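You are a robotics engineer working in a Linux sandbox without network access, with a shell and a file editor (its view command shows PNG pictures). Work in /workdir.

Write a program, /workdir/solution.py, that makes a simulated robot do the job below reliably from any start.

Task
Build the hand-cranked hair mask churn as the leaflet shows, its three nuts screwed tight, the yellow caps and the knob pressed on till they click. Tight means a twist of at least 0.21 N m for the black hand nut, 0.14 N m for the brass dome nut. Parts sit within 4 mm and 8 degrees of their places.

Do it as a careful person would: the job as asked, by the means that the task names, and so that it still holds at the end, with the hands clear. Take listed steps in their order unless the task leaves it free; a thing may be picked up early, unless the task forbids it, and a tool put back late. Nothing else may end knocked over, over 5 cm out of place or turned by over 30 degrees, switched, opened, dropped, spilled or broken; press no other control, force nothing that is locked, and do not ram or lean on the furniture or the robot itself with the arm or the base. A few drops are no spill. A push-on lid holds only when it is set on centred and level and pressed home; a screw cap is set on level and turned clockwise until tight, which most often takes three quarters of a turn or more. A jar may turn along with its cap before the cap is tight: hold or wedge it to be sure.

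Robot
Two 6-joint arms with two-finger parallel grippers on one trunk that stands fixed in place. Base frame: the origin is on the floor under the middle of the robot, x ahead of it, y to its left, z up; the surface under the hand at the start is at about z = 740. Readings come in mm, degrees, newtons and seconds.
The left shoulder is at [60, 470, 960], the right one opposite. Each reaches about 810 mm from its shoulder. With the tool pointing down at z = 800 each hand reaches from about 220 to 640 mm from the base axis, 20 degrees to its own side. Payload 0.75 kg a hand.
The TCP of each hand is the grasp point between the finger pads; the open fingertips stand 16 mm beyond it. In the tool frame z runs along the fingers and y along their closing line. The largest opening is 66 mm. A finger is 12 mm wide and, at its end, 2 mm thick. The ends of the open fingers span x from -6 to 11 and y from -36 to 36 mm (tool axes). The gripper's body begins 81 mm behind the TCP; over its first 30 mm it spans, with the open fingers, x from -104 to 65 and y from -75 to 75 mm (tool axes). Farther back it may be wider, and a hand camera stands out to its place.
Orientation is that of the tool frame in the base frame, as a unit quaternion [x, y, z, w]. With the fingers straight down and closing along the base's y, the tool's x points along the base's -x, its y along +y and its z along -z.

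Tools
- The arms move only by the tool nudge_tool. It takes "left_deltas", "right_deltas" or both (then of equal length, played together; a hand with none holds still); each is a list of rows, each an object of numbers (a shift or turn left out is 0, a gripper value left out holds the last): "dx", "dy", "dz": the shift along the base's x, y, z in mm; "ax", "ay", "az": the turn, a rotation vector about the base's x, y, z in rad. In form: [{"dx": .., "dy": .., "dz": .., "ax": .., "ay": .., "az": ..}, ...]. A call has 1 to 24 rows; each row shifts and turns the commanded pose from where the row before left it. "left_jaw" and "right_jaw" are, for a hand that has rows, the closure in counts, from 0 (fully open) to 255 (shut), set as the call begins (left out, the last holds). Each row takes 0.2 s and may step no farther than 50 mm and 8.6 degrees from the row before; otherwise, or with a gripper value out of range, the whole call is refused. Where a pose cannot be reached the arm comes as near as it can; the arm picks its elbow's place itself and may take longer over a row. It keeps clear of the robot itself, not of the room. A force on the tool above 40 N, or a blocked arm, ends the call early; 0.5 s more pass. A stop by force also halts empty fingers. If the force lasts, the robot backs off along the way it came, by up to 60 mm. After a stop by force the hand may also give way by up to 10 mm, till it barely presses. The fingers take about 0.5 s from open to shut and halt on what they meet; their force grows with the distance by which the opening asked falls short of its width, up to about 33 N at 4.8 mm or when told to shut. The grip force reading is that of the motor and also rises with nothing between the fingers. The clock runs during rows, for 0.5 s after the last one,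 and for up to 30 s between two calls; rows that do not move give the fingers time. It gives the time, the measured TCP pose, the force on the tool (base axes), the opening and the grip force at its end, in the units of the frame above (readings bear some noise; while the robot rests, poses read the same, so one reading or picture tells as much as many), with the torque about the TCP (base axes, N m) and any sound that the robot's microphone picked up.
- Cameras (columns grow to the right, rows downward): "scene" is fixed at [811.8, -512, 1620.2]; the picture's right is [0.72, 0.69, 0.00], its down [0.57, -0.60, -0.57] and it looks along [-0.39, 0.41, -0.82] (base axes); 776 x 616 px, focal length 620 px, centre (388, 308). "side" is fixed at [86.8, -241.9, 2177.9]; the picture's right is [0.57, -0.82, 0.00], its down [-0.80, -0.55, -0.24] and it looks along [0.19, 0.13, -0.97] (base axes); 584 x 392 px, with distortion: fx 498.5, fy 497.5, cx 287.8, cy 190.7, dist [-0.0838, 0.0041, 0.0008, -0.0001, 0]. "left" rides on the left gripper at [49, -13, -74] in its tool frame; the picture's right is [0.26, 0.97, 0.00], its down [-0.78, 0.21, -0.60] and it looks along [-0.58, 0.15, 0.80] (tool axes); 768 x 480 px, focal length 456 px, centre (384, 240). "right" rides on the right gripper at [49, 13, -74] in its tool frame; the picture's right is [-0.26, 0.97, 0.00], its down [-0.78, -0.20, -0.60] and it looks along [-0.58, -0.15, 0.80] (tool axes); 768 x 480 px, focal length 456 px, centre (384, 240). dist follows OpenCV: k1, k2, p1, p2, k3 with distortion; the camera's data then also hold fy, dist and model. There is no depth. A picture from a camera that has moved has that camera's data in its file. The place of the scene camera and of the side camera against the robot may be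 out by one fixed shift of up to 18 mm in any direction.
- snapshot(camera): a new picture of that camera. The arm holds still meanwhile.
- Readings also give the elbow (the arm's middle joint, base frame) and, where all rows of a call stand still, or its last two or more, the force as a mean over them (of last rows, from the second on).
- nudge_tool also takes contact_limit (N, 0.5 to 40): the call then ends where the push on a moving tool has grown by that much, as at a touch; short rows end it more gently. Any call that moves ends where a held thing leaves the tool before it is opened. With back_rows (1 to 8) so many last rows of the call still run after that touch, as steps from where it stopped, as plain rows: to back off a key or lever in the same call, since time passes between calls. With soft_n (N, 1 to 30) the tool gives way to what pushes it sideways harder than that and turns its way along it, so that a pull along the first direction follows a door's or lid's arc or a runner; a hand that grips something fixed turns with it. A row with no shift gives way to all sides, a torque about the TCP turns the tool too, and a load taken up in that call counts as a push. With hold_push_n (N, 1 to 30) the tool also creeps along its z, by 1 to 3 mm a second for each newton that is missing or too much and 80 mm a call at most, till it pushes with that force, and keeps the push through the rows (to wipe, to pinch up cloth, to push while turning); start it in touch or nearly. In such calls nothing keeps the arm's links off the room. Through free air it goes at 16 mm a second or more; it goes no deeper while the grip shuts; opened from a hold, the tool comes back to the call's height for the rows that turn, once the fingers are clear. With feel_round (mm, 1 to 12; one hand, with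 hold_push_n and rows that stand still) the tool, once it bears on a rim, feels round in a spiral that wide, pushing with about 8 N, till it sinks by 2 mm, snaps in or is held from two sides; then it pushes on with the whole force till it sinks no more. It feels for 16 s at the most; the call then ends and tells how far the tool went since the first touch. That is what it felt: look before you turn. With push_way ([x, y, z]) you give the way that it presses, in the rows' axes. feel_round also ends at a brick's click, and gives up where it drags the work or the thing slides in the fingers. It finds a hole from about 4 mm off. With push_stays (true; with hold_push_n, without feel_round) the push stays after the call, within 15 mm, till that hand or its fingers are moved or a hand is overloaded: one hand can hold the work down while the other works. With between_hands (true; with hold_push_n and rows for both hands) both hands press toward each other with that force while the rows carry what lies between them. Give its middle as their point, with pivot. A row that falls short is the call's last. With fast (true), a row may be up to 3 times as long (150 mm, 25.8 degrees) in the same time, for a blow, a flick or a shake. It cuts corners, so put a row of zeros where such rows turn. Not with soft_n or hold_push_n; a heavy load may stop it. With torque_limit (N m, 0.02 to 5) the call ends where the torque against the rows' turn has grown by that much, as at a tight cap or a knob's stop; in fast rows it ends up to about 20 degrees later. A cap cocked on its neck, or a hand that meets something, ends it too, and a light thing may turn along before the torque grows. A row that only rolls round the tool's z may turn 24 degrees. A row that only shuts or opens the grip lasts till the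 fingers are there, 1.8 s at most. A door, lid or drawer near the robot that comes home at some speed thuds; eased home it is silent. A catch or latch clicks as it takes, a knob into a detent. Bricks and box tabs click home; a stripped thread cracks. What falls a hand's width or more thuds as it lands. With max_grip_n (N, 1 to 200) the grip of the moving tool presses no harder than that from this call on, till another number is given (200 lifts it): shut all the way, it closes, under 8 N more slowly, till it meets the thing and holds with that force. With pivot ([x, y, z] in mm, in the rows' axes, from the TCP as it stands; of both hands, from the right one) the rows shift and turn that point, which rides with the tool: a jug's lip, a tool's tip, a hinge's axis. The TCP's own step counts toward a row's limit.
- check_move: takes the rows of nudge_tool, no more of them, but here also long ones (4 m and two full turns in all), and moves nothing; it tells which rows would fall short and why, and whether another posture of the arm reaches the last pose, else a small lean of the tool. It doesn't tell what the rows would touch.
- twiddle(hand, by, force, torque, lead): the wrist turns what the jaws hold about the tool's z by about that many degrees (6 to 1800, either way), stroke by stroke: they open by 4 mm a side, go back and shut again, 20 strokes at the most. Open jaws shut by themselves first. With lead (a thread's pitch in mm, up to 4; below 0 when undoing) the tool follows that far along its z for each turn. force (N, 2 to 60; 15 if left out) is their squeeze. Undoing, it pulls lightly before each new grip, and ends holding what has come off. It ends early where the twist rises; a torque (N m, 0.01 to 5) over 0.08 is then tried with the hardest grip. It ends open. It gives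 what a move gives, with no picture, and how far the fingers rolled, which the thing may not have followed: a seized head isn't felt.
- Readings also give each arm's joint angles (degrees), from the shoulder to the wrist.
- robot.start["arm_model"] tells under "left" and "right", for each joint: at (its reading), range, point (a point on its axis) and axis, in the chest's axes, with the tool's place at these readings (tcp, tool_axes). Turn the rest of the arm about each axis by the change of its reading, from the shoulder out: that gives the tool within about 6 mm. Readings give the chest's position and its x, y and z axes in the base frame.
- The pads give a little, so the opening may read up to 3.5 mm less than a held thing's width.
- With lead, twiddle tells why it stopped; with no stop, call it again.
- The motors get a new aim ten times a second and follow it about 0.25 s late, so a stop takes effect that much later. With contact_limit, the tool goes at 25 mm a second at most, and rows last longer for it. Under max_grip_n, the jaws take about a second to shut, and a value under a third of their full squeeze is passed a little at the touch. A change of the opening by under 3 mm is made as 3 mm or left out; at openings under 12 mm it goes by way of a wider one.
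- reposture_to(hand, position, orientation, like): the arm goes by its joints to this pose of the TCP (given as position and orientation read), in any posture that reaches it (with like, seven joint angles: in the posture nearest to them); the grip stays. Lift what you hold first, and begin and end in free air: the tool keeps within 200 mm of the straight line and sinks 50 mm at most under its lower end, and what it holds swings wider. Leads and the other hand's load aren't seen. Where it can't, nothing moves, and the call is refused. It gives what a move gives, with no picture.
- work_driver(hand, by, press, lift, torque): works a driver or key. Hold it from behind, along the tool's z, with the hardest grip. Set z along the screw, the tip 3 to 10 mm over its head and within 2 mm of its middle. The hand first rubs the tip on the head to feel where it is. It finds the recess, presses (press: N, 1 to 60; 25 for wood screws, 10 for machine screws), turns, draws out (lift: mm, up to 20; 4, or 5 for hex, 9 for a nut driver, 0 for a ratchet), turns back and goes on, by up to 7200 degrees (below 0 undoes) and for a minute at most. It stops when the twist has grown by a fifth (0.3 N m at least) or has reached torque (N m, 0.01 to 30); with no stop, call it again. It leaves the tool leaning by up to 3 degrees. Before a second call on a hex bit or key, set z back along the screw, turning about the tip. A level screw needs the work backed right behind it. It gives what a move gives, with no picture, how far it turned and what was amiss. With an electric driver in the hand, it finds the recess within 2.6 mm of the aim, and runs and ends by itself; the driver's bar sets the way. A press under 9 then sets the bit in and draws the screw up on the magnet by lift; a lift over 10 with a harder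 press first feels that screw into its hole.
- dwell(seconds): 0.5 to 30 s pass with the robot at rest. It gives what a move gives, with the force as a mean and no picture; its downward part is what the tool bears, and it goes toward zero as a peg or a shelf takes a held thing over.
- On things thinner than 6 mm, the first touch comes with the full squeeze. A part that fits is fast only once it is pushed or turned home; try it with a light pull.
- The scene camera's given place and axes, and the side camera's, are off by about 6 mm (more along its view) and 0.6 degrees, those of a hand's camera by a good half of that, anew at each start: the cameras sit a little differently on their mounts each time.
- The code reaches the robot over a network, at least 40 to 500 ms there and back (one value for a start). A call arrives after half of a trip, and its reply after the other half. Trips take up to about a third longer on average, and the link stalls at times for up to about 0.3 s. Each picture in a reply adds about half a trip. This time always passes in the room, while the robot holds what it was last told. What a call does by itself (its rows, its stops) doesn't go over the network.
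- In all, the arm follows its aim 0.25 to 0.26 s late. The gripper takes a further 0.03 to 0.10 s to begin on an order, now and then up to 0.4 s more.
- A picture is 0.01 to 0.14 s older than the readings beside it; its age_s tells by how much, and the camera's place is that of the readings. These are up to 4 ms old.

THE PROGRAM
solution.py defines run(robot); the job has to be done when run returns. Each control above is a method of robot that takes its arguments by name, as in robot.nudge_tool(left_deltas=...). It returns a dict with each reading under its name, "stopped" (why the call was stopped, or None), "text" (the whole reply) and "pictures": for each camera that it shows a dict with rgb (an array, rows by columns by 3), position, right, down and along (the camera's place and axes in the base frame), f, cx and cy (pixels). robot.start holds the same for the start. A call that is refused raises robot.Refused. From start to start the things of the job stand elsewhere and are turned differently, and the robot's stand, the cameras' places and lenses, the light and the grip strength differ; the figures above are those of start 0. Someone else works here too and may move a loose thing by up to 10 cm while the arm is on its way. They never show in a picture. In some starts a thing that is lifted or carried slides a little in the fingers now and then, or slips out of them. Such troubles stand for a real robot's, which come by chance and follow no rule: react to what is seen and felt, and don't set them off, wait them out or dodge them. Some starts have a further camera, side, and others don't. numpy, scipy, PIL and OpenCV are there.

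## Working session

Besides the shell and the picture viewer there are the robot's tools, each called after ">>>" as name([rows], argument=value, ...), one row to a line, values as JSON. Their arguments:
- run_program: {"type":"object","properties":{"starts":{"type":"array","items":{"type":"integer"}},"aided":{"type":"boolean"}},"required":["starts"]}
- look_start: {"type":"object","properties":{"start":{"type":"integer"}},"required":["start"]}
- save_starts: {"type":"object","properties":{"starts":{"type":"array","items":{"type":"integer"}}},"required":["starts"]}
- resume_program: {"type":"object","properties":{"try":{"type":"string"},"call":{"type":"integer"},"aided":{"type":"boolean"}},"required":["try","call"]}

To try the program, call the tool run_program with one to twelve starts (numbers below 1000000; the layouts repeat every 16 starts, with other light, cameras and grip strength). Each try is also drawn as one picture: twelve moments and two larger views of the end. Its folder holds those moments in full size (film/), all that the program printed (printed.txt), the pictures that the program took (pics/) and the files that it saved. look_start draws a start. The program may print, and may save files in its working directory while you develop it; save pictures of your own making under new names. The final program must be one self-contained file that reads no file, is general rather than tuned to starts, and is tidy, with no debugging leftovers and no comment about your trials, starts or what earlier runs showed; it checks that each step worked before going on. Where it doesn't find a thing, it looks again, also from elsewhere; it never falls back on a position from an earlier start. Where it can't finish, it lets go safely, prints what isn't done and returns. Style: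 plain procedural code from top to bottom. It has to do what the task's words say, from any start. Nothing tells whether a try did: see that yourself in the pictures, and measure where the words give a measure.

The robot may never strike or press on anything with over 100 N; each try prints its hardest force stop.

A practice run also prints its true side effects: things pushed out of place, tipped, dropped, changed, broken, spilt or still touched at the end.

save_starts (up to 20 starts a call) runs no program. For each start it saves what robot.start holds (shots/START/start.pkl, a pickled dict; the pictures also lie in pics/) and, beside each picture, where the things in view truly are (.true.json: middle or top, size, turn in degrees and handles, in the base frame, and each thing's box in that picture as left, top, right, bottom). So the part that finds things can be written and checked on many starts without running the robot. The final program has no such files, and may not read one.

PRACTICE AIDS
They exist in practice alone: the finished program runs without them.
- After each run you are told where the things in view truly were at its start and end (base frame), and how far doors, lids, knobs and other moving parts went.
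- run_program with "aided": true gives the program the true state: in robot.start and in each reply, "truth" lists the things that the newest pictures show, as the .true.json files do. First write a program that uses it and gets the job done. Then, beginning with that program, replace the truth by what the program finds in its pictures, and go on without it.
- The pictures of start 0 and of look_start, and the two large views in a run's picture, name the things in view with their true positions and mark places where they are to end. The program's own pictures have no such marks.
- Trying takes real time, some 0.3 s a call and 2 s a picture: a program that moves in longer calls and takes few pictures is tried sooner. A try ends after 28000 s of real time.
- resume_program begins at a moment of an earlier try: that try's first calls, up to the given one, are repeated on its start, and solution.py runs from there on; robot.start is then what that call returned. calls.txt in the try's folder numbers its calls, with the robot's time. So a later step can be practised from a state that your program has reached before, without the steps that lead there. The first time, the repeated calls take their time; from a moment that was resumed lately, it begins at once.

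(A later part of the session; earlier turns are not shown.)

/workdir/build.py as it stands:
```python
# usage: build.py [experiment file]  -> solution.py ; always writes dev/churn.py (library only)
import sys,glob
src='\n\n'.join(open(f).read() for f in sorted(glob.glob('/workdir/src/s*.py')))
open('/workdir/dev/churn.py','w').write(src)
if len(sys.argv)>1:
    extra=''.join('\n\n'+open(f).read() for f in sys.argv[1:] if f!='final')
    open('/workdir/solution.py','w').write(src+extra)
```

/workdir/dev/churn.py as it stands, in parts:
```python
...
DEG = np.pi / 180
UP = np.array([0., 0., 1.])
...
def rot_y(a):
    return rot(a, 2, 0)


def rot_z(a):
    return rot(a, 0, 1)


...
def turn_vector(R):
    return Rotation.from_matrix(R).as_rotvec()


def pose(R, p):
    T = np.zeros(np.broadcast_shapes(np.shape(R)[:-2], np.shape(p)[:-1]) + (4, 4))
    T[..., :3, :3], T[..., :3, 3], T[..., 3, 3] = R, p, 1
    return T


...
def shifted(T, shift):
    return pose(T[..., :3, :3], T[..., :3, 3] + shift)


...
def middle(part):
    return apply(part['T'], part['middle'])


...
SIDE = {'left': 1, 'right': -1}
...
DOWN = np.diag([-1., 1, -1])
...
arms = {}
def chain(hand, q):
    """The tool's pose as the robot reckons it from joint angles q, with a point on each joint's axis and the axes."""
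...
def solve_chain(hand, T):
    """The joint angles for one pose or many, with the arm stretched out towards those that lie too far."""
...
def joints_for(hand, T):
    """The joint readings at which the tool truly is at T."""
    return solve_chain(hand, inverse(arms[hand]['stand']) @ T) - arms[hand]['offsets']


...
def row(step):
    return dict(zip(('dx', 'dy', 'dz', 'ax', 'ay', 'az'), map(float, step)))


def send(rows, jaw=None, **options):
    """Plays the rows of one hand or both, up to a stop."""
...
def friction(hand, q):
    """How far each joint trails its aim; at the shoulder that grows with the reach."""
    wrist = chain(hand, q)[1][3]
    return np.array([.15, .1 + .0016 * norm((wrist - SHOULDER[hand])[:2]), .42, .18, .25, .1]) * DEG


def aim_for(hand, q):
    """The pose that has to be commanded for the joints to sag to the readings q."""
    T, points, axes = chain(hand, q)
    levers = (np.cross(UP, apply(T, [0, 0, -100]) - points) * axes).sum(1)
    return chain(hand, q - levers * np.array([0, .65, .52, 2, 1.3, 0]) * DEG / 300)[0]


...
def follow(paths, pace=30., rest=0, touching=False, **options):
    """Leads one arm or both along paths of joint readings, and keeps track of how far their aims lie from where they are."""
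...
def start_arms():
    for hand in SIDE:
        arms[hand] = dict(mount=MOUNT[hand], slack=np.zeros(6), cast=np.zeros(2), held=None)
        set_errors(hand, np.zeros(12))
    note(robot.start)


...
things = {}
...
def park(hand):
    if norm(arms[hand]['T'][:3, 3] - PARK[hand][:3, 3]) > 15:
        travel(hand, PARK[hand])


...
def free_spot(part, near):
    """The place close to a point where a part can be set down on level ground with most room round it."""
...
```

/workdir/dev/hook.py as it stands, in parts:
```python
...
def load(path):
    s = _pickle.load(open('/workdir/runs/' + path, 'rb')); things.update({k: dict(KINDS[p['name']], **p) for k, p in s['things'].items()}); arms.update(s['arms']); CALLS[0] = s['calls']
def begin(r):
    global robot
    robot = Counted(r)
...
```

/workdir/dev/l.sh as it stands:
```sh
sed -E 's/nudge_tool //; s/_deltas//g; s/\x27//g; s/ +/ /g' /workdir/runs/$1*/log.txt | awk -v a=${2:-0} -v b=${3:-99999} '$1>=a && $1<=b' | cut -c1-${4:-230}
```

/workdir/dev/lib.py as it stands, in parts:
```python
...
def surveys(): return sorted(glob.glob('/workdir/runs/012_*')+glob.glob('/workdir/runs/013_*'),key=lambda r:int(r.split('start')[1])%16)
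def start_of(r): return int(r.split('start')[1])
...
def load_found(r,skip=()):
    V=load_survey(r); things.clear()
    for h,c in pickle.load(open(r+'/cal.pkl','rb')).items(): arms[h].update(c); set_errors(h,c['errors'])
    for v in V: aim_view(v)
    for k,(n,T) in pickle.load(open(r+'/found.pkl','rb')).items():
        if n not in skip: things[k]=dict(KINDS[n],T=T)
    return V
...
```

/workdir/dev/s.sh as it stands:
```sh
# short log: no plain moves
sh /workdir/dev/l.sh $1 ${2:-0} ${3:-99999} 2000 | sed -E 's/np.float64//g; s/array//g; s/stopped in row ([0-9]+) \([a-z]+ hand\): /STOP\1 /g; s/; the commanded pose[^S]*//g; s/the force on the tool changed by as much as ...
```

View /tmp/a.png

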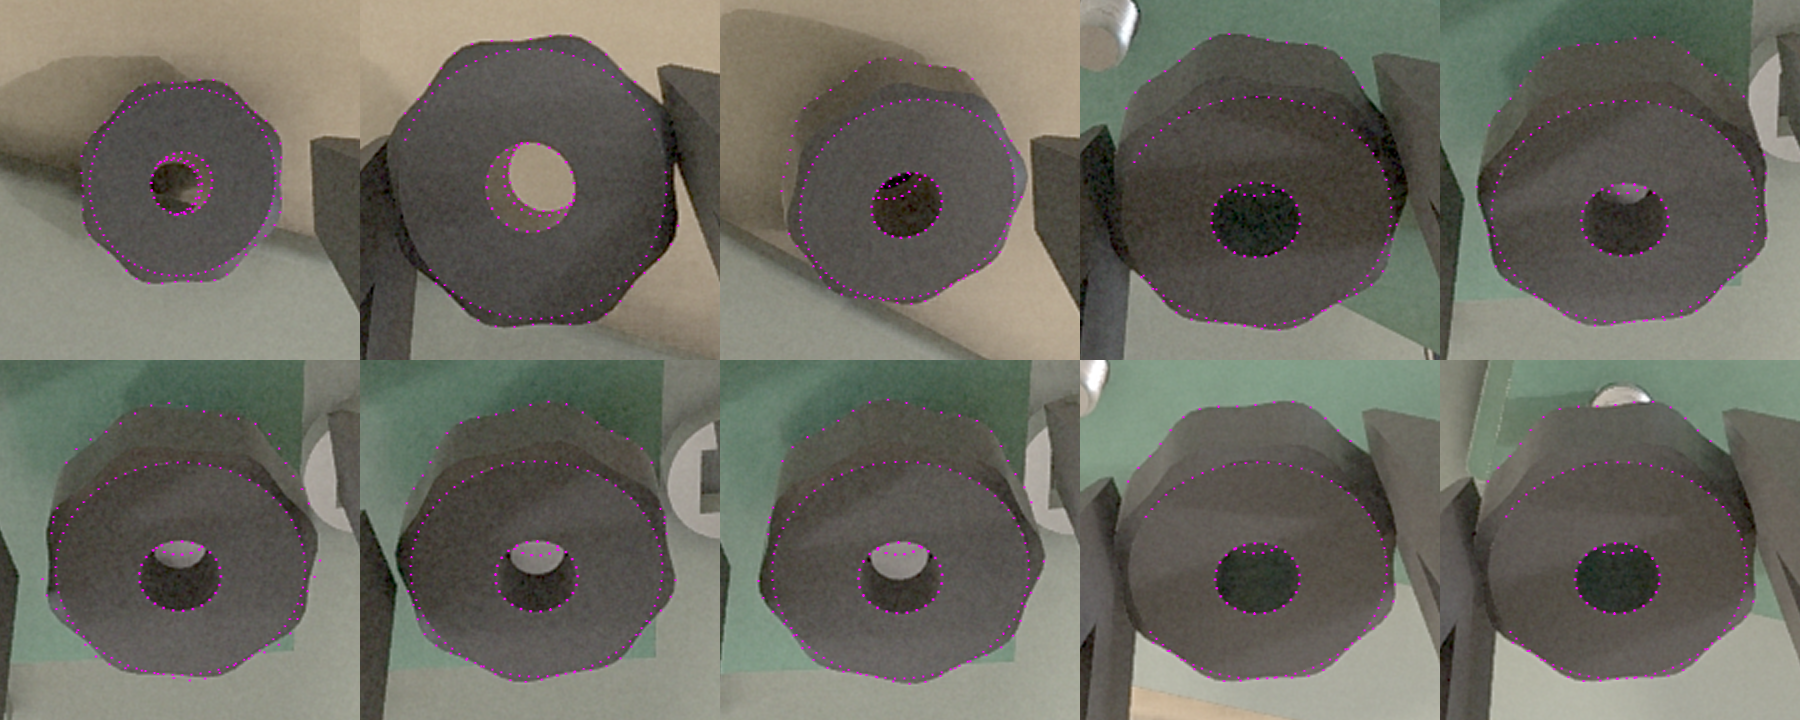

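```bash
cd /workdir; sh dev/s.sh 026_start2 94 272 190 | grep -v -E "part|churn|plan"
```

```text
94 verify pot True 0.77 mine [24.5 -0.5 52.8] yaw -134.9 tilt 0.3 true [25. -1.4 53. ] yaw -114.0 tilt 0 z [18. 88.]
94 saved 0 t=226
106 grip 0.77 [0.2 0.3 0.3] [-0.3 0.2 -0.1]
111 hover 76 [ 1.9 2.9 78. ]
112 grip 0.76 [0. 0. 0.] [-0.1 0. -0.1]
116 hover 76 [-0.7 -0.6 80. ]
117 grip 0.76 [ 0. -0. -0.] [-0.1 -0. -0. ]
118 hover 76 [ 0.2 -0.4 73.6]
119 grip 0.76 [-0. 0. 0.] [-0. 0. -0.]
119 aimed bar [ 0.2 -0.3 73.6] mine [ 24.1 -0.3 115.5] yaw 180.0 tilt 0.6 true [ 25. -2.4 115. ] yaw 0.0 tilt 1 z [ 95. 136.] | host mine [24.6 -0.4 52.9] yaw -134.9 tilt 0.3 true [25. -1.4 
120 {left: 3, contact_limit: 12} t=273 l p=[463.5 -27.2 872.3] F=[ 0.8 -1.3 2.9] w=4.5 g=33.3 
120 lower 59 True [ 1.2 0.1 60.5] [ 0.8 -1.3 2.9]
121 {left: 15, contact_limit: 12} t=277 l p=[464.5 -27.8 812.1] F=[0.3 0.3 5. ] w=4.5 g=32.6 
121 lower -4 True [2.4 1.1 0.7] [0.3 0.3 5. ]
126 verify bar True 0.76 mine [24. -2.7 42. ] yaw -179.7 tilt 0.3 true [22.9 -3.4 42. ] yaw 0.0 tilt 0 z [22. 62.]
126 saved 1 t=284
137 grip 0.6 [-0.4 -0.2 -0.3] [ 0.2 -0.4 0.2]
140 hover 38 [ 0.1 0.7 39.4]
141 grip 0.6 [-0. -0.1 -0.1] [ 0.2 -0. 0.3]
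141 aimed paddle 2 [-0.5 0.5 39.2] mine [ 5. -3.3 124.7] yaw -179.8 tilt 0.5 true [ 2.9 -4.1 124. ] yaw 0.0 tilt 0 z [ 72. 176.] | host mine [23.9 -2.8 41.9] yaw -179.4 tilt 0.3 true [22.9 -
142 {left: 4, contact_limit: 12} t=318 l p=[464.8 -26.8 884.4] F=[ 0.6 -1.4 1.5] w=10.9 g=32.9 
142 lower 21 True [-0.1 0.8 20.9] [ 0.6 -1.4 1.5]
143 {left: 5, contact_limit: 12} t=320 l p=[467.7 -27.5 863.6] F=[ 2. -2.6 11.6] w=10.9 g=33.2 
143 lower -4 True [1.1 4. 0.4] [ 2. -2.6 11.6]
149 verify paddle 2 True 0.57 mine [ 5.7 -4.9 87. ] yaw -178.3 tilt 0.7 true [ 2.9 -6.1 86. ] yaw 0.0 tilt 1 z [ 34. 138.]
149 saved 2 t=326
162 grip 0.65 [ 0.2 -0.5 -0.7] [ 0.3 -0.4 -0.1]
165 hover 38 [ 0.5 -0.1 39.1]
166 grip 0.65 [-0. 0.1 -0.3] [-0.4 -0.3 -0.7]
166 aimed paddle [-0.2 -0.1 38.5] mine [ 44.8 -5.4 123.9] yaw -179.9 tilt 0.6 true [ 42.9 -6.7 123. ] yaw 179.0 tilt 0 z [ 71. 175.] | host mine [24.2 -5.6 41.9] yaw 179.1 tilt 0.3 true [22.
167 {left: 4, contact_limit: 12} t=366 l p=[467.4 11.5 882.6] F=[ 0.3 -1.2 2.2] w=10.9 g=32.8 
167 lower 21 True [-0.5 -0. 20. ] [ 0.3 -1.2 2.2]
168 {left: 5, contact_limit: 12} t=368 l p=[469.5 10.8 863.3] F=[-2. 2.5 11.2] w=10.9 g=32.7 
168 lower -4 True [0.7 2.4 0.9] [-2. 2.5 11.2]
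174 verify paddle True 0.6 mine [44.5 -5.4 85.6] yaw -179.2 tilt 0.2 true [42.9 -5.7 86. ] yaw -180.0 tilt 0 z [ 34. 137.]
174 saved 3 t=377
184 grip 0.92 [-0.3 -1.5 -0.2] [ 1.3 0.1 -1.1]
186 hover 9 [0.4 0.1 9. ]
187 {left: 3, contact_limit: 12} t=409 l p=[273.8 14.7 814.7] F=[ 0.1 -1.8 6.8] w=18.2 g=33.0 
187 lower -3 True [ 1.2 -0. -0.7] [ 0.1 -1.8 6.8]
202 grip 0.91 [-0.3 0.6 -0.1] [-0.5 -0.1 0.7]
206 hover 112 [ -0.4 0.3 111.8]
207 grip 0.91 [-0. -0.1 0. ] [ 0. 0. -0.1]
207 aimed sleeve [ -0.2 -0.4 111.1] mine [-104.8 0.8 170.1] yaw -165.0 tilt 0.4 true [-104. 0.8 169. ] yaw -76.0 tilt 0 z [127. 210.] | host 
208 {right: 4, contact_limit: 12} t=450 r p=[ 466.9 -124.5 934.8] F=[0.2 1.6 2.5] w=18.2 g=32.5 
208 lower 95 True [-0.1 -0.2 96. ] [0.2 1.6 2.5]
209 {right: 24, contact_limit: 12} t=455 r p=[ 466.1 -124.6 839.3] F=[0.8 1.1 3.3] w=18.2 g=33.3 
210 {right: 1, contact_limit: 12} t=456 r p=[ 466.4 -124.5 839.1] F=[-2.7 -2.7 11.5] w=18.2 g=32.7 
210 lower -4 True [ 0. -1.1 0.2] [-2.7 -2.7 11.5]
215 verify sleeve True 0.88 mine [-105.2 0.2 58.9] yaw -164.9 tilt 0.4 true [-106. 0.9 59. ] yaw -76.0 tilt 0 z [ 18. 100.]
215 saved 4 t=461
228 grip 0.92 [ 0.3 -0.5 -0.1] [ 0.3 -0.1 -0.5]
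230 hover 112 [ -0.3 -0.6 112. ]
231 grip 0.92 [-0. 0.1 0.2] [-0. 0.1 0. ]
231 aimed sleeve 2 [ -0. -0.7 111.5] mine [104.4 -0.1 170.5] yaw -59.7 tilt 0.3 true [103. -0.8 170. ] yaw 30.0 tilt 0 z [129. 211.] | host 
232 {left: 4, contact_limit: 12} t=500 l p=[461.5 73.2 936.9] F=[ 0.7 -0.9 1.9] w=18.8 g=33.4 
232 lower 95 True [ 2.1 -0.4 94.9] [ 0.7 -0.9 1.9]
233 {left: 20, contact_limit: 12} t=505 l p=[461.7 73.4 842. ] F=[-0.9 0.9 -0.3] w=18.8 g=32.6 STOP20 contactSTOP20 contact
233 lower -4 True [ 1.7 -0.2 0.2] [-0.9 0.9 -0.3]
238 verify sleeve 2 True 0.89 mine [105.1 -0.2 58.6] yaw -59.6 tilt 0.3 true [106. -0.9 59. ] yaw 30.0 tilt 0 z [ 18. 100.]
238 saved 5 t=511
250 grip 0.82 [-0.7 0.2 0.4] [-0.2 -0.1 -0.2]
256 hover 30 [-0.1 -0.9 29.5]
257 grip 0.73 [1.3 0. 0.9] [-0.3 6.7 0.1]
261 hover 30 [-2.4 -0.2 36.9]
262 grip 0.87 [0.2 0. 0.2] [-0. 0.9 0. ]
266 hover 30 [-1.5 -0.9 35.6]
267 grip 0.87 [-0.3 0. -0.2] [-0.2 -0.7 0.2]
267 aimed bridge [-1.5 -0.9 36. ] mine [ -0.7 -0.7 171.5] yaw 0.2 tilt 1.3 true [ -1. 1. 173.] yaw -1.0 tilt 1 z [134. 211.] | host 
268 {left: 5, contact_limit: 12} t=567 l p=[466.6 -8.5 876.9] F=[ 3.9 -2.8 1.4] w=49.8 g=32.5 STOP5 contactSTOP5 contact
268 lower 13 True [ 0.3 -4.8 12.5] [ 3.9 -2.8 1.4]
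269 {left: 4, contact_limit: 12} t=569 l p=[467. -8.8 877.1] F=[-1.6 0.4 0.6] w=49.8 g=33.1 STOP4 contactSTOP4 contact
269 lower -4 False [-0.1 -5.3 12.5] [-1.6 0.4 0.6]
270 grip 0.22 [-0.8 -0. -0.2] [ 0.5 -1.4 -1. ]
271 {left: 2, hold_push_n: 8, push_way: [0, 0, -1], feel_round: 4} t=581 l p=[464.1 -9.6 871.8] F=[-1. 3.8 4.3] w=49.8 g=33.5 STOP2 it sank and bears again, or is held from two sidesSTOP2 it
271 push 8 108.0
272 {left: 3, contact_limit: 12} t=583 l p=[463.8 -9.3 871.8] F=[-2.5 1.3 3.2] w=49.8 g=33.2 STOP3 contactSTOP3 contact
272 lower -4 False [-0.6 -1.7 7.9] [-2.5 1.3 3.2]
```

```bash
cd /workdir; sh dev/s.sh 026_start1 60 262 190 | grep -v -E "part|churn|plan"
```

```text
60 {left: 17, right: 17} t=153 l p=[454.8 76.9 804.2] F=[-5.7 5.1 -4. ] w=7.4 g=32.6 r p=[ 457.1 -125.9 805.6] F=[ 8.4 8.4 -9.5] w=7.4 g=33.1 
61 {left: 3, right: 3} t=154 l p=[458.2 75.7 807.7] F=[ 0. -0.5 -10.5] w=7.4 g=32.5 r p=[ 459.7 -127.5 808.3] F=[-1. -2. -9.1] w=7.4 g=32.9 
62 {left: 2, right: 2} t=155 l p=[457.5 75.7 802.7] F=[-1.5 1.5 2.6] w=7.7 g=33.2 r p=[ 459.2 -127.2 805.4] F=[-1.2 -0.7 3.8] w=7.7 g=32.2 
70 base [455.8 -26.7 747.5] 589
81 grip 0.73 [-1.6 -0.7 0.8] [ 0.5 -0.4 0.2]
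86 hover 15 [-0.2 -0.5 15.1]
87 grip 0.75 [ 0. -0.1 0.1] [ 0.1 -0. -0.1]
87 aimed pot [-0.1 -0.4 15.1] mine [24.9 0.3 68.1] yaw -135.0 tilt 0.1 true [26. 0. 69.] yaw -47.0 tilt 0 z [ 33. 104.] | host 
88 {left: 4, contact_limit: 12} t=200 l p=[406.6 -4.9 824. ] F=[-0.7 1.1 5.7] w=3.2 g=32.8 
88 lower -4 True [ 1.7 -0.5 -0.1] [-0.7 1.1 5.7]
93 verify pot True 0.82 mine [25.1 0. 53. ] yaw -134.9 tilt 0.1 true [25. -1. 53.] yaw -47.0 tilt 0 z [18. 88.]
93 saved 0 t=205
106 grip 0.72 [-0.6 0.1 0.2] [ 0.2 -0.6 0.2]
110 hover 76 [-0.3 0.4 76.2]
111 grip 0.72 [-0. 0. 0.1] [-0. -0.1 -0. ]
111 aimed bar [-0.2 -0.2 76. ] mine [ 24.8 -0. 118.1] yaw 0.4 tilt 0.3 true [ 24. -1. 118.] yaw 0.0 tilt 0 z [ 97. 138.] | host mine [25.1 0. 53.1] yaw -134.9 tilt 0.1 true [25. -1. 53.] yaw
112 {left: 4, contact_limit: 12} t=242 l p=[460.1 -26.8 866.8] F=[ 1.3 -0.6 2.8] w=4.5 g=33.3 
112 lower 59 True [ 0.2 -0.9 58. ] [ 1.3 -0.6 2.8]
113 {left: 15, contact_limit: 12} t=246 l p=[462.2 -27.5 808.9] F=[-1. 1. 9.3] w=4.5 g=33.0 
113 lower -4 True [-1.3 -2.8 0.2] [-1. 1. 9.3]
118 verify bar True 0.81 mine [25.2 -1.1 43.2] yaw 0.2 tilt 0.4 true [24. -3. 42.] yaw 0.0 tilt 0 z [22. 62.]
118 saved 1 t=252
129 grip 0.54 [ 1.5 -0.3 -1.4] [ 0.1 0.3 -0.3]
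134 hover 38 [-0.3 -0.1 37. ]
135 grip 0.57 [-0. -0.1 -0.2] [-0.1 -0.1 -0.1]
135 aimed paddle [ 0.3 -0.3 37.4] mine [ 4.6 -0.8 124. ] yaw -89.6 tilt 0.5 true [ 3. -3. 124.] yaw -1.0 tilt 0 z [ 72. 175.] | host mine [25.1 -1. 43.2] yaw 0.2 tilt 0.4 true [24. -3. 42.] 
136 {left: 4, contact_limit: 12} t=286 l p=[460.4 -27.1 885.2] F=[ 0.4 -0.5 1.3] w=10.6 g=33.0 
136 lower 21 True [ 1.2 0.4 22.3] [ 0.4 -0.5 1.3]
137 {left: 6, contact_limit: 12} t=288 l p=[461.6 -27.5 862.4] F=[-3.1 4.5 4.5] w=10.6 g=32.3 
137 lower -4 True [ 2.5 -0.4 -0.7] [-3.1 4.5 4.5]
142 verify paddle True 0.6 mine [ 4.9 -1.4 86.5] yaw -91.0 tilt 0.3 true [ 4. -5. 86.] yaw -1.0 tilt 0 z [ 34. 137.]
142 saved 2 t=293
155 grip 0.63 [ 0.1 0. -0.5] [-0.2 -0. -0.2]
157 hover 38 [-0.1 -0.3 37.2]
158 grip 0.58 [-0.1 0.1 0.1] [-0. -0. -0.1]
158 aimed paddle 2 [ 0.2 -0.5 36.5] mine [ 44.3 -2.5 123.3] yaw -90.5 tilt 0.6 true [ 43. -5. 123.] yaw -1.0 tilt 1 z [ 71. 175.] | host mine [25.2 -2.8 43.3] yaw -0.6 tilt 0.4 true [24. -5.
159 {left: 4, contact_limit: 12} t=322 l p=[461.9 13.2 885.8] F=[-0.7 -0.2 1.8] w=10.6 g=33.2 
159 lower 21 True [ 0.4 0.3 22.6] [-0.7 -0.2 1.8]
160 {left: 6, contact_limit: 12} t=324 l p=[462.2 13.2 862. ] F=[-1.7 -0.1 3.6] w=10.6 g=32.8 
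160 lower -4 True [ 0.7 -0.1 -1.1] [-1.7 -0.1 3.6]
165 verify paddle 2 True 0.63 mine [45.8 -2.4 87.3] yaw -90.5 tilt 0.3 true [44. -5. 86.] yaw -1.0 tilt 0 z [ 34. 137.]
165 saved 3 t=329
175 grip 0.92 [ 0. -1.2 -0.4] [ 1.1 -0. -0.8]
177 hover 9 [ 0.4 -0.1 9.7]
178 {left: 3, contact_limit: 12} t=357 l p=[276.4 -7.1 813.6] F=[-1.1 1.2 8.4] w=18.2 g=32.9 
178 lower -3 True [ 1.8 -0.2 -0.3] [-1.1 1.2 8.4]
193 grip 0.92 [-0. 0.7 -0.3] [-0.6 -0.1 0.9]
196 hover 112 [ 0.2 -0.2 111.3]
197 grip 0.92 [-0. -0.1 0.1] [ 0. -0. -0.1]
197 aimed sleeve 2 [ 0.3 -0.2 111.4] mine [-105.2 0.3 170.4] yaw -164.4 tilt 0.3 true [-105. 0. 170.] yaw -75.0 tilt 0 z [129. 211.] | host 
198 {right: 4, contact_limit: 12} t=391 r p=[ 459.9 -126.7 935.8] F=[0.4 0.5 2.3] w=18.2 g=33.3 
198 lower 95 True [ 0.1 -0.6 94.7] [0.4 0.5 2.3]
199 {right: 20, contact_limit: 12} t=396 r p=[ 459.6 -126.2 841.3] F=[0.5 0.9 1.6] w=18.2 g=32.9 STOP20 contactSTOP20 contact
199 lower -4 True [-0.5 -0.1 0.2] [0.5 0.9 1.6]
203 verify sleeve 2 True 0.88 mine [-105.3 0.4 59.2] yaw -164.6 tilt 0.4 true [-105. 1. 59.] yaw -76.0 tilt 0 z [ 18. 100.]
203 saved 4 t=400
215 grip 0.88 [-0. 0.7 -0. ] [-0.5 -0.2 0.8]
220 hover 112 [ 0.3 -1.1 112.6]
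221 grip 0.91 [-0. -0. 0.1] [ 0. 0.1 -0.1]
224 hover 112 [ -0.5 0.5 110.5]
225 grip 0.92 [-0. -0. 0.] [ 0. -0. -0.]
225 aimed sleeve [ -0.5 0.4 110.5] mine [105.3 0.3 169.5] yaw -74.9 tilt 0.4 true [104. -2. 170.] yaw 15.0 tilt 0 z [129. 211.] | host 
226 {left: 4, contact_limit: 12} t=442 l p=[460.8 73.2 934.8] F=[1.1 0.1 1.5] w=18.2 g=32.7 
226 lower 95 True [-0.9 1. 94.3] [1.1 0.1 1.5]
227 {left: 20, contact_limit: 12} t=447 l p=[460.9 74. 840.1] F=[-2. 2.1 9.9] w=18.2 g=33.2 
227 lower -4 True [-0.8 1.6 -0.3] [-2. 2.1 9.9]
233 verify sleeve True 0.86 mine [105.3 0.7 59.4] yaw -74.6 tilt 0.2 true [105. 0. 59.] yaw 15.0 tilt 0 z [ 18. 100.]
233 saved 5 t=453
245 grip 0.82 [-0.4 0.1 0.2] [ 0. -0.1 0. ]
249 hover 30 [-0.4 -0. 30. ]
250 grip 0.8 [ 0.5 -0. -0.4] [0. 0. 0.]
250 aimed bridge [ 0.2 -0. 30. ] mine [ 0.2 0.1 165.5] yaw -0.3 tilt 0.2 true [ 0. -2. 165.] yaw 1.0 tilt 0 z [129. 201.] | host 
251 {left: 4, contact_limit: 12} t=485 l p=[462. -11.4 883. ] F=[1.3 0.3 2.7] w=49.9 g=32.9 STOP4 contactSTOP4 contact
251 lower 13 False [-0.1 -2. 20.2] [1.3 0.3 2.7]
252 grip 0.8 [ 0.2 -0. 0.1] [-0. 0.8 -0. ]
253 {left: 2, hold_push_n: 8, push_way: [0, 0, -1], feel_round: 4} t=488 l p=[462.1 -10.6 875.9] F=[ 1.1 -1.6 0.4] w=49.9 g=33.0 STOP2 it sank and bears again, or is held from two sidesSTOP2
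253 push 8 111.7
254 {left: 4, contact_limit: 12} t=490 l p=[462.1 -9.7 874.9] F=[-1.5 1.4 -1.4] w=49.9 g=33.4 STOP2 contactSTOP2 contact
254 lower -4 False [ 1.7 -1.9 11.5] [-1.5 1.4 -1.4]
255 grip 0.61 [-0.9 0. -0.8] [-0.1 -4.5 -0. ]
256 {left: 2, hold_push_n: 8, push_way: [0, 0, -1], feel_round: 4} t=502 l p=[457.7 -9.1 865.7] F=[-0.5 1.7 1. ] w=49.9 g=33.3 STOP2 it sank and bears again, or is held from two sidesSTOP2 i
256 push 8 103.2
257 {left: 2, contact_limit: 12} t=503 l p=[458.5 -9.6 862.9] F=[-1.5 1.8 8.1] w=49.9 g=32.7 
257 lower -4 True [1.3 2.1 1. ] [-1.5 1.8 8.1]
262 verify bridge True 0.86 mine [ 0.7 0.7 135.7] yaw -0.3 tilt 0.3 true [ 0. 0. 135.] yaw 0.0 tilt 0 z [100. 171.]
262 saved 6 t=509
262 site [453.8 -23.5 747.5] 589 590
```

```bash
cd /workdir; cat > dev/x25.py <<'E'
CMD = {}; DATA = []; KD = []
def to(Q, n=1):
    rows = {}
    for h in SIDE:
        T = chain(h, Q[h])[0]; d = np.r_[T[:3, 3] - CMD[h][:3, 3], turn_vector(T[:3, :3] @ CMD[h][:3, :3].T)]; CMD[h] = T; rows[h] = [row(d / n)] * n
    return rows
def play(*parts):
    rep = send({h: sum((p[h] for p in parts), []) for h in SIDE})
    KD.append({h: dict(q=arms[h]['q'].copy(), cmd=solve_chain(h, CMD[h]), F=np.r_[rep[h + '_contact_force'], rep[h + '_moment']]) for h in SIDE})
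    return {h: (arms[h]['q'] - solve_chain(h, CMD[h])) / DEG for h in SIDE}
def run(r):
    begin(r); start_arms(); rng = np.random.default_rng(0)
    for h in SIDE: park(h)
    P = dict(right=pose(rot_z(40 * DEG) @ DOWN, [440, -150, 915]), left=pose(rot_z(-40 * DEG) @ rot_y(-25 * DEG) @ DOWN, [470, 130, 915]))
    follow({h: [joints_for(h, P[h])] for h in SIDE}, rest=1)
    for h in SIDE: CMD[h] = aim_for(h, arms[h]['q'] + arms[h]['slack'])
    Q0 = {h: solve_chain(h, CMD[h]) for h in SIDE}
    for k in range(30):
        Q = {h: Q0[h] + rng.normal(0, 1, 6) * friction(h, Q0[h]) for h in SIDE}
        play(to(Q), to(Q, 3))
    nk = len(KD)
    for rep in range(6):
        for amps, n in (((2, 1.6, 1.3, 1.1, .9, .7, .5), 2), ((2, 1.6, 1.3, 1.1, .9, .7, .5), 3), ((1.8, 1.6, 1.45, 1.3, 1.15, 1, .9, .8, .7, .6, .5), 2)):
            Q = {h: Q0[h] + rng.normal(0, .3, 6) * DEG for h in SIDE}
            parts = []
            for i, a in enumerate(amps):
                D = {h: Q[h] + (-1) ** i * a * friction(h, Q[h]) for h in SIDE}
                parts += [to(D)] + [to(D, n - 1)]
            e = play(*parts, to(Q, 2))
            DATA.append(dict(v=(len(amps), n), e=e))
    _pickle.dump((KD[:nk], DATA), open('rep.pkl', 'wb'))
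E
python3 build.py dev/hook.py dev/x25.py
```

```text
(no output)
```

>>> run_program(starts=[2,5])

```text
start 2: the program ran to its end; ended at 154 s after 51 calls; force stops 0; side effects: none; picture: runs/028_start2/film.png
truly, at the start (base frame, mm): churn base middle [493.0, 10.0, 808.0], turned -90.0 degrees; enamel pot middle [564.0, 219.0, 783.0], turned -155.0 degrees; pivot bar middle [603.0, 408.0, 768.0], turned 16.0 degrees; wire paddle middle [341.0, 165.0, 800.0], turned -2.0 degrees; black sleeve middle [408.0, 360.0, 789.0], turned -90.0 degrees; brass bush middle [325.0, 224.0, 755.0], turned -72.0 degrees; small gear middle [483.0, -288.0, 754.0], turned -128.0 degrees; wire paddle middle [341.0, 441.0, 792.0], turned -174.0 degrees; black sleeve middle [343.0, 360.0, 789.0], turned -90.0 degrees; brass bush middle [551.0, 354.0, 755.0], turned 180.0 degrees; small gear middle [624.0, -389.0, 752.0], turned -6.0 degrees; green bridge middle [353.0, 10.0, 791.0], turned -90.0 degrees; steel collar middle [295.0, -35.0, 751.0], turned -144.0 degrees; big gear middle [522.0, -204.0, 770.0], turned -94.0 degrees; crank arm middle [403.0, -195.0, 761.0], turned -90.0 degrees; yellow shaft cap middle [534.0, -417.0, 747.0], turned -21.0 degrees
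truly, at the end (base frame, mm): churn base middle [493.0, 10.0, 808.0], turned -90.0 degrees; enamel pot middle [564.0, 219.0, 783.0], turned -155.0 degrees; pivot bar middle [603.0, 408.0, 768.0], turned 16.0 degrees; wire paddle middle [341.0, 165.0, 800.0], turned -2.0 degrees; black sleeve middle [408.0, 360.0, 789.0], turned -90.0 degrees; brass bush middle [325.0, 224.0, 755.0], turned -72.0 degrees; small gear middle [483.0, -288.0, 754.0], turned -128.0 degrees; wire paddle middle [341.0, 441.0, 792.0], turned -174.0 degrees; black sleeve middle [343.0, 360.0, 789.0], turned -90.0 degrees; brass bush middle [551.0, 354.0, 755.0], turned 180.0 degrees; small gear middle [624.0, -389.0, 752.0], turned -6.0 degrees; green bridge middle [353.0, 10.0, 791.0], turned -90.0 degrees; steel collar middle [295.0, -35.0, 751.0], turned -144.0 degrees; big gear middle [522.0, -204.0, 770.0], turned -94.0 degrees; crank arm middle [403.0, -195.0, 761.0], turned -90.0 degrees; yellow shaft cap middle [534.0, -417.0, 747.0], turned -21.0 degrees

start 5: the program ran to its end; ended at 143 s after 52 calls; force stops 0; side effects: none; picture: runs/028_start5/film.png
truly, at the start (base frame, mm): churn base middle [493.0, 10.0, 808.0], turned -90.0 degrees; enamel pot middle [550.0, 232.0, 783.0], turned -90.0 degrees; pivot bar middle [577.0, 434.0, 765.0], turned -58.0 degrees; wire paddle middle [417.0, 180.0, 800.0], turned 151.0 degrees; black sleeve middle [408.0, 360.0, 789.0], turned -90.0 degrees; brass bush middle [288.0, 216.0, 751.0], turned 172.0 degrees; small gear middle [512.0, -416.0, 746.0], turned 15.0 degrees; wire paddle middle [475.0, 369.0, 800.0], turned 96.0 degrees; black sleeve middle [343.0, 360.0, 789.0], turned -90.0 degrees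; brass bush middle [306.0, 283.0, 755.0], turned -168.0 degrees; small gear middle [605.0, -369.0, 754.0], turned -176.0 degrees; green bridge middle [353.0, 10.0, 791.0], turned -90.0 degrees; steel collar middle [493.0, -244.0, 752.0], turned -144.0 degrees; big gear middle [558.0, -195.0, 770.0], turned -90.0 degrees; crank arm middle [451.0, -182.0, 761.0], turned -163.0 degrees; yellow shaft cap middle [357.0, -373.0, 755.0], turned 115.0 degrees
truly, at the end (base frame, mm): churn base middle [493.0, 10.0, 808.0], turned -90.0 degrees; enamel pot middle [550.0, 232.0, 783.0], turned -90.0 degrees; pivot bar middle [577.0, 434.0, 765.0], turned -58.0 degrees; wire paddle middle [417.0, 180.0, 800.0], turned 151.0 degrees; black sleeve middle [408.0, 360.0, 789.0], turned -90.0 degrees; brass bush middle [288.0, 216.0, 751.0], turned 172.0 degrees; small gear middle [512.0, -416.0, 746.0], turned 15.0 degrees; wire paddle middle [475.0, 369.0, 800.0], turned 96.0 degrees; black sleeve middle [343.0, 360.0, 789.0], turned -90.0 degrees; brass bush middle [306.0, 283.0, 755.0], turned -168.0 degrees; small gear middle [605.0, -369.0, 754.0], turned -176.0 degrees; green bridge middle [353.0, 10.0, 791.0], turned -90.0 degrees; steel collar middle [493.0, -244.0, 752.0], turned -144.0 degrees; big gear middle [558.0, -195.0, 770.0], turned -90.0 degrees; crank arm middle [451.0, -182.0, 761.0], turned -163.0 degrees; yellow shaft cap middle [357.0, -373.0, 755.0], turned 115.0 degrees
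```

```bash
cd /workdir/dev; cat > t_k.py <<'E'
from lib import *
for run in ('028_start2','028_start5'):
    KD,DATA=pickle.load(open(f'/workdir/runs/{run}/rep.pkl','rb'))
    for h in SIDE:
        X=[];Y=[]
        for d in KD:
            d=d[h]; T,P,A=chain(h,d['q']); J=np.c_[np.cross(A,T[:3,3]-P)/1000,A]
            X.append((d['q']-d['cmd'])/DEG); Y.append(J@d['F'])
        X,Y=np.array(X),np.array(Y)
        fits=[np.polyfit(X[:,j],Y[:,j],1) for j in range(6)]
        print(run,h,'K Nm/deg',np.array([f[0] for f in fits]),'res',np.array([np.std(Y[:,j]-np.polyval(fits[j],X[:,j])) for j in range(6)]),'zero',np.array([-f[1]/f[0] for f in fits]),'range',np.ptp(X,axis=0)/2)
        if h=='left' and run.endswith('2'):
            for j in (1,): print(np.c_[X[:,j],Y[:,j]][np.argsort(X[:,j])].T)
        T,P,A=chain(h,KD[0][h]['q']); J=np.cross(A,T[:3,3]-P)*DEG
        for v in sorted({d['v'] for d in DATA}):
            E=np.array([d['e'][h] for d in DATA if d['v']==v]); print('   ',v,'sd q',E.std(0,ddof=1),'sd xyz',(E@J).std(0,ddof=1),'mean',E.mean(0))
E
python3 t_k.py
```

```text
028_start2 left K Nm/deg [-0.24  0.77  3.46  0.03  0.7  -0.  ] res [0.23 0.52 0.71 0.07 0.67 0.04] zero [ 0.24  0.79  0.15 -0.3   0.4   3.93] range [0.23 0.89 0.58 0.54 0.42 0.53]
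[[ 0.35  0.37  0.43  0.43  0.44  0.46  0.47  0.47  0.48  0.53  0.66  0.66  0.81  0.81  0.93  1.09  1.25  1.44  1.53  1.62  1.64  1.65  1.66  1.67  1.71  1.73  1.79  1.88  1.91  2.12]
 [ 0.36 -0.05  0.58 -0.28  0.15 -0.81 -0.82 -1.04  0.5  -0.72 -0.63  0.35 -0.58 -0.59 -0.2   0.92 -0.26  1.13  1.04  0.86  0.63  0.37  1.22  0.64  0.19  0.35  1.07  1.15  1.22  0.34]]
    (7, 2) sd q [0.09 0.13 0.07 0.1  0.06 0.16] sd xyz [0.5  0.79 0.92] mean [0.21 1.4  0.05 0.22 0.63 0.24]
    (7, 3) sd q [0.11 0.16 0.26 0.24 0.06 0.35] sd xyz [0.86 1.46 0.33] mean [ 0.19  1.25 -0.02  0.23  0.76  0.35]
    (11, 2) sd q [0.07 0.12 0.11 0.26 0.11 0.31] sd xyz [0.3  0.64 1.35] mean [ 0.22  1.35 -0.09  0.2   0.72  0.32]
028_start2 right K Nm/deg [ 0.34  0.61  1.69  0.19 -0.38  0.07] res [0.22 0.57 0.95 0.11 0.78 0.02] zero [-0.03  0.37  0.58 -0.06  0.24  0.  ] range [0.25 1.02 0.77 0.24 0.42 0.29]
    (7, 2) sd q [0.12 0.22 0.32 0.07 0.25 0.2 ] sd xyz [0.64 1.24 1.32] mean [ 0.    0.8   0.68 -0.11  0.43  0.1 ]
    (7, 3) sd q [0.06 0.32 0.19 0.03 0.13 0.21] sd xyz [0.66 0.27 2.11] mean [ 0.03  0.73  0.7  -0.05  0.43  0.14]
    (11, 2) sd q [0.09 0.22 0.29 0.07 0.21 0.13] sd xyz [0.6  0.72 1.49] mean [-0.02  1.05  0.58 -0.08  0.44  0.03]
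028_start5 left K Nm/deg [0.7  0.86 2.83 0.11 0.28 0.06] res [0.25 0.46 0.66 0.07 0.6  0.04] zero [ 0.09  0.85  0.73  0.41  0.8  -0.12] range [0.22 0.8  0.53 0.34 0.27 0.29]
    (7, 2) sd q [0.1  0.1  0.1  0.14 0.19 0.19] sd xyz [0.73 0.65 0.85] mean [ 0.09  1.05  0.68  0.37  0.34 -0.06]
    (7, 3) sd q [0.08 0.07 0.1  0.25 0.15 0.31] sd xyz [0.81 0.27 0.53] mean [ 0.09  0.95  0.76  0.35  0.32 -0.02]
    (11, 2) sd q [0.07 0.13 0.13 0.12 0.12 0.15] sd xyz [0.61 0.59 0.83] mean [0.11 1.01 0.66 0.26 0.38 0.17]
028_start5 right K Nm/deg [0.71 0.52 3.21 0.23 1.41 0.  ] res [0.23 0.55 0.88 0.11 0.8  0.02] zero [-0.1   0.39  0.46  0.09  0.47 -6.41] range [0.23 0.91 0.54 0.21 0.41 0.27]
    (7, 2) sd q [0.05 0.12 0.16 0.05 0.14 0.08] sd xyz [0.32 0.47 0.58] mean [-0.21  0.91  0.69 -0.02  0.38 -0.07]
    (7, 3) sd q [0.09 0.12 0.15 0.07 0.13 0.12] sd xyz [0.51 0.72 0.75] mean [-0.24  0.78  0.73 -0.01  0.28 -0.08]
    (11, 2) sd q [0.02 0.11 0.16 0.06 0.16 0.05] sd xyz [0.56 0.58 0.72] mean [-0.23  0.87  0.78 -0.01  0.22 -0.08]
```

```bash
cd /workdir/dev; python3 - <<'E'
from lib import *
r=[r for r in surveys() if start_of(r)%16==5][0]; load_found(r)
for k,p in things.items(): print(k,middle(p).round(0),end='; ')
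for near in ((430,-150),(430,170)): print(free_spot(things['pot'],np.array(near)),free_spot(things['cap'],np.array(near)))
E
```

```text
mat [458.  12. 744.]; bridge [353.  12. 791.]; base [494.  12. 809.]; sleeve [408. 362. 789.]; sleeve 2 [342. 362. 789.]; big gear [ 559. -193.  770.]; bar [576. 437. 765.]; pot [550. 235. 783.]; gear [ 514. -415.  746.]; gear 2 [ 607. -367.  754.]; knob [ 397. -337.  759.]; cap [ 588. -279.  755.]; cap 2 [ 359. -371.  755.]; dome nut [ 452. -326.  757.]; bush [287. 218. 750.]; bush 2 [306. 285. 756.]; nut [ 351. -180.  756.]; nut 2 [ 289. -241.  752.]; collar [ 494. -242.  752.]; crank [ 453. -180.  761.]; paddle [475. 372. 799.]; paddle 2 [417. 182. 799.]; [ 390. -246.] [ 400. -144.]
[492. 200.] [378. 238.]
```

```bash
cd /workdir; cat > dev/x26.py <<'E'
CMD = {}; KD = []
def step(h, d, n=1):
    CMD[h] = shifted(CMD[h], d)
    rep = send({h: [row(np.array(d) / n)] * n + [row([0])] * 3})
    KD.append(dict(h=h, q=arms[h]['q'].copy(), cmd=solve_chain(h, CMD[h]), F=np.r_[rep[h + '_contact_force'], rep[h + '_moment']], T=chain(h, arms[h]['q'])[0], stopped=rep['stopped']))
    return rep[h + '_contact_force'][2]
def run(r):
    begin(r); start_arms()
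    for h in SIDE: park(h)
    for h, P in (('right', pose(rot_z(0 * DEG) @ DOWN, [400, -260, 800])), ('left', pose(rot_z(0 * DEG) @ DOWN, [375, 250, 800]))):
        follow({h: [joints_for(h, shifted(P, 130 * UP)), joints_for(h, P)]}, rest=1, jaw=0)
        CMD[h] = aim_for(h, arms[h]['q'] + arms[h]['slack'])
        step(h, [0, 0, -20.], 4); n = 0
        while step(h, [0, 0, -2.]) < 27 and n < 40: n += 1
        for d in ([2, 0, 0],) * 3 + ([-2, 0, 0],) * 6 + ([2, 0, 0],) * 3 + ([0, 2, 0],) * 3 + ([0, -2, 0],) * 6 + ([0, 2, 0],) * 3: step(h, np.array(d, float))
        for _ in range(12): step(h, [0, 0, 2.])
        step(h, [0, 0, 150.], 8); park(h)
    _pickle.dump(KD, open('rep.pkl', 'wb'))
E
python3 build.py dev/hook.py dev/x26.py
```

```text
(no output)
```

>>> run_program(starts=[5])

```text
start 5: the program ran to its end; ended at 166 s after 106 calls; force stops 1, the hardest at 40 N; side effects: none; picture: runs/029_start5/film.png
truly, at the start (base frame, mm): churn base middle [493.0, 10.0, 808.0], turned -90.0 degrees; enamel pot middle [550.0, 232.0, 783.0], turned -90.0 degrees; pivot bar middle [577.0, 434.0, 765.0], turned -58.0 degrees; wire paddle middle [417.0, 180.0, 800.0], turned 151.0 degrees; black sleeve middle [408.0, 360.0, 789.0], turned -90.0 degrees; brass bush middle [288.0, 216.0, 751.0], turned 172.0 degrees; small gear middle [512.0, -416.0, 746.0], turned 15.0 degrees; wire paddle middle [475.0, 369.0, 800.0], turned 96.0 degrees; black sleeve middle [343.0, 360.0, 789.0], turned -90.0 degrees; brass bush middle [306.0, 283.0, 755.0], turned -168.0 degrees; small gear middle [605.0, -369.0, 754.0], turned -176.0 degrees; green bridge middle [353.0, 10.0, 791.0], turned -90.0 degrees; steel collar middle [493.0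, -244.0, 752.0], turned -144.0 degrees; big gear middle [558.0, -195.0, 770.0], turned -90.0 degrees; crank arm middle [451.0, -182.0, 761.0], turned -163.0 degrees; yellow shaft cap middle [357.0, -373.0, 755.0], turned 115.0 degrees
truly, at the end (base frame, mm): churn base middle [493.0, 10.0, 808.0], turned -90.0 degrees; enamel pot middle [550.0, 232.0, 783.0], turned -90.0 degrees; pivot bar middle [577.0, 434.0, 765.0], turned -58.0 degrees; wire paddle middle [417.0, 180.0, 800.0], turned 151.0 degrees; black sleeve middle [408.0, 360.0, 789.0], turned -90.0 degrees; brass bush middle [288.0, 216.0, 751.0], turned 172.0 degrees; small gear middle [512.0, -416.0, 746.0], turned 15.0 degrees; wire paddle middle [475.0, 369.0, 800.0], turned 96.0 degrees; black sleeve middle [343.0, 360.0, 789.0], turned -90.0 degrees; brass bush middle [306.0, 283.0, 755.0], turned -168.0 degrees; small gear middle [605.0, -369.0, 754.0], turned -176.0 degrees; green bridge middle [353.0, 10.0, 791.0], turned -90.0 degrees; steel collar middle [493.0, -244.0, 752.0], turned -144.0 degrees; big gear middle [558.0, -195.0, 770.0], turned -90.0 degrees; crank arm middle [451.0, -182.0, 761.0], turned -163.0 degrees; yellow shaft cap middle [357.0, -373.0, 755.0], turned 115.0 degrees
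```

```bash
cd /workdir/dev; cat > t_k.py <<'E'
from lib import *
KD=pickle.load(open(glob.glob('/workdir/runs/029_*')[0]+'/rep.pkl','rb'))
for h in ('right','left'):
    D=[d for d in KD if d['h']==h][:-1]; X=[];Y=[]
    for i,d in enumerate(D):
        T,P,A=chain(h,d['q']); J=np.c_[np.cross(A,T[:3,3]-P)/1000,A]
        X.append((d['q']-d['cmd'])/DEG); Y.append(J@d['F'])
        if h=='right' and i%2==0: print(i,chain(h,d['cmd'])[0][:3,3].round(1),d['T'][:3,3].round(1),d['F'][:3],X[-1][:5],Y[-1][:5])
    X,Y=np.array(X),np.array(Y); fits=[np.polyfit(X[:,j],Y[:,j],1) for j in range(6)]
    print(h,'K Nm/deg',np.array([f[0] for f in fits]),'res',np.array([np.std(Y[:,j]-np.polyval(fits[j],X[:,j])) for j in range(6)]),'range',np.ptp(Y,axis=0))
E
python3 t_k.py
```

```text
0 [ 399.4 -258.   778.6] [ 398.7 -259.7  777.9] [0.9 0.6 1.8] [-0.17  0.03  0.12  0.01  0.16] [ 0.03 -0.73 -0.63  0.   -0.03]
2 [ 399.4 -258.   774.6] [ 398.2 -260.2  772.9] [ 0.8 -0.3  2.2] [-0.18  0.17  0.12  0.01  0.21] [-0.29 -0.79 -0.48 -0.07  0.08]
4 [ 399.4 -258.   770.6] [ 398.  -260.2  768.6] [0.2 0.5 2.3] [-0.17  0.2   0.17  0.02  0.14] [ 0.13 -0.84 -0.49  0.05  0.07]
6 [ 399.4 -258.   766.6] [ 398.2 -260.   764.9] [ 0.8 -0.2  2.1] [-0.16  0.14  0.19  0.02  0.08] [-0.25 -0.84 -0.55 -0.06 -0.  ]
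8 [ 399.4 -258.   762.6] [ 398.2 -260.1  763.4] [-2.2 -2.9 10.5] [-0.17 -0.2   0.18  0.02  0.43] [-0.55 -3.41 -0.5  -0.14  0.79]
10 [ 399.4 -258.   758.6] [ 398.1 -260.2  763.2] [-6.2 -3.7 22. ] [-0.18 -0.76  0.21  0.02  0.96] [ 0.06 -7.08 -0.98  0.02  1.71]
12 [ 399.4 -258.   754.6] [ 398.3 -260.1  763.1] [-10.4  -7.3  31.1] [-0.18 -1.35  0.25  0.03  1.41] [-0.3  -9.55 -0.35 -0.08  2.88]
14 [ 403.4 -258.   754.6] [ 398.6 -260.   763.3] [-16.6 -10.1  31.2] [ 0.12 -1.75  1.04  0.02  1.02] [ 0.07 -8.56  2.2  -0.01  3.94]
16 [ 403.4 -258.   754.6] [ 398.3 -259.5  763.6] [ 3.4  0.4 -0.2] [ 0.22 -1.66  0.77 -0.08  1.5 ] [-0.62 -0.39 -1.14 -0.14 -0.48]
18 [ 399.4 -258.   754.6] [ 397.4 -260.   763.4] [6.8 3.9 0.6] [-0.04 -1.44  0.35 -0.17  1.5 ] [-0.15 -1.68 -3.36  0.   -1.46]
20 [ 395.4 -258.   754.6] [ 393.7 -261.1  763.4] [6.8 2.6 1. ] [-0.2  -1.49  0.43 -0.17  1.46] [-0.61 -1.65 -3.1  -0.15 -1.27]
22 [ 395.4 -258.   754.6] [ 391.  -260.3  763.5] [1.2 0.9 0.2] [ 0.15 -1.73  0.9  -0.27  1.24] [ 0.07 -0.54 -0.85  0.02 -0.46]
24 [ 399.4 -258.   754.6] [ 390.8 -260.5  764.2] [-3.5 -2.8  0.5] [ 0.45 -2.14  1.54 -0.27  1.3 ] [-0.17  0.49  1.62 -0.1   0.7 ]
26 [ 399.4 -254.   754.6] [ 392.5 -257.9  765. ] [-3.9 -2.3  1. ] [ 0.16 -2.21  1.47 -0.27  1.35] [ 0.1   0.41  1.66 -0.01  0.83]
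28 [ 399.4 -254.   754.6] [ 392.8 -255.9  764.6] [-0.8 -0.8  0.9] [ 0.37 -2.03  1.21 -0.27  1.33] [-0.13 -0.1   0.33 -0.02  0.26]
30 [ 399.4 -258.   754.6] [ 393.8 -258.6  764.1] [ 2.8  2.3 -0.2] [ 0.45 -1.74  0.75 -0.27  1.6 ] [ 0.17 -0.48 -1.35  0.04 -0.58]
32 [ 399.4 -262.   754.6] [ 393.4 -260.3  763.3] [4.4 3.6 2. ] [ 0.73 -1.53  0.54 -0.17  1.6 ] [ 0.31 -1.76 -2.66  0.05 -0.98]
34 [ 399.4 -262.   754.6] [ 393.1 -260.5  763.3] [ 2.4  2.2 -0.2] [ 0.72 -1.61  0.7  -0.17  1.42] [ 0.23 -0.56 -1.34  0.06 -0.65]
36 [ 399.4 -258.   754.6] [ 392.6 -260.8  763.3] [-2.1 -1.3 -0.1] [ 0.24 -1.85  1.21 -0.17  1.35] [ 0.01  0.44  0.99 -0.01  0.41]
38 [ 399.4 -258.   758.6] [ 391.4 -261.5  764. ] [-1.3 -0.3 -2.1] [ 0.25 -1.37  1.21 -0.18  1.28] [0.14 0.92 0.79 0.08 0.09]
40 [ 399.4 -258.   762.6] [ 390.3 -262.3  764.4] [ 0.2 -0.7 -3.7] [ 0.24 -0.84  1.19 -0.18  1.16] [-0.3   1.32  0.63 -0.07 -0.14]
42 [ 399.4 -258.   766.6] [ 389.8 -261.9  768.4] [ 1.6  0.4 -4.1] [ 0.33 -0.84  1.15 -0.18  1.29] [-0.21  1.13 -0.05 -0.04 -0.51]
44 [ 399.4 -258.   770.6] [ 390.  -261.7  772.2] [ 0.9  0.3 -3.3] [ 0.34 -0.77  1.07 -0.18  1.31] [-0.12  0.9   0.04  0.   -0.41]
46 [ 399.4 -258.   774.6] [ 390.  -261.8  776.3] [ 0.8  0.  -3.9] [ 0.32 -0.8   1.09 -0.19  1.32] [-0.2   1.23  0.32 -0.01 -0.32]
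48 [ 399.4 -258.   778.6] [ 390.1 -261.7  780.2] [ 0.8 -0.3 -3.7] [ 0.33 -0.78  1.06 -0.19  1.32] [-0.3   1.2   0.37 -0.07 -0.27]
right K Nm/deg [ 0.47 -0.07  1.87 -0.16 -0.48  0.01] res [0.24 2.73 1.15 0.08 1.14 0.02] range [ 1.36 11.07  5.73  0.41  5.4   0.1 ]
left K Nm/deg [1.1  3.76 3.53 0.88 2.25 0.01] res [0.2  1.33 0.43 0.11 0.68 0.03] range [ 1.61 10.54  5.41  0.62  5.2   0.12]
```

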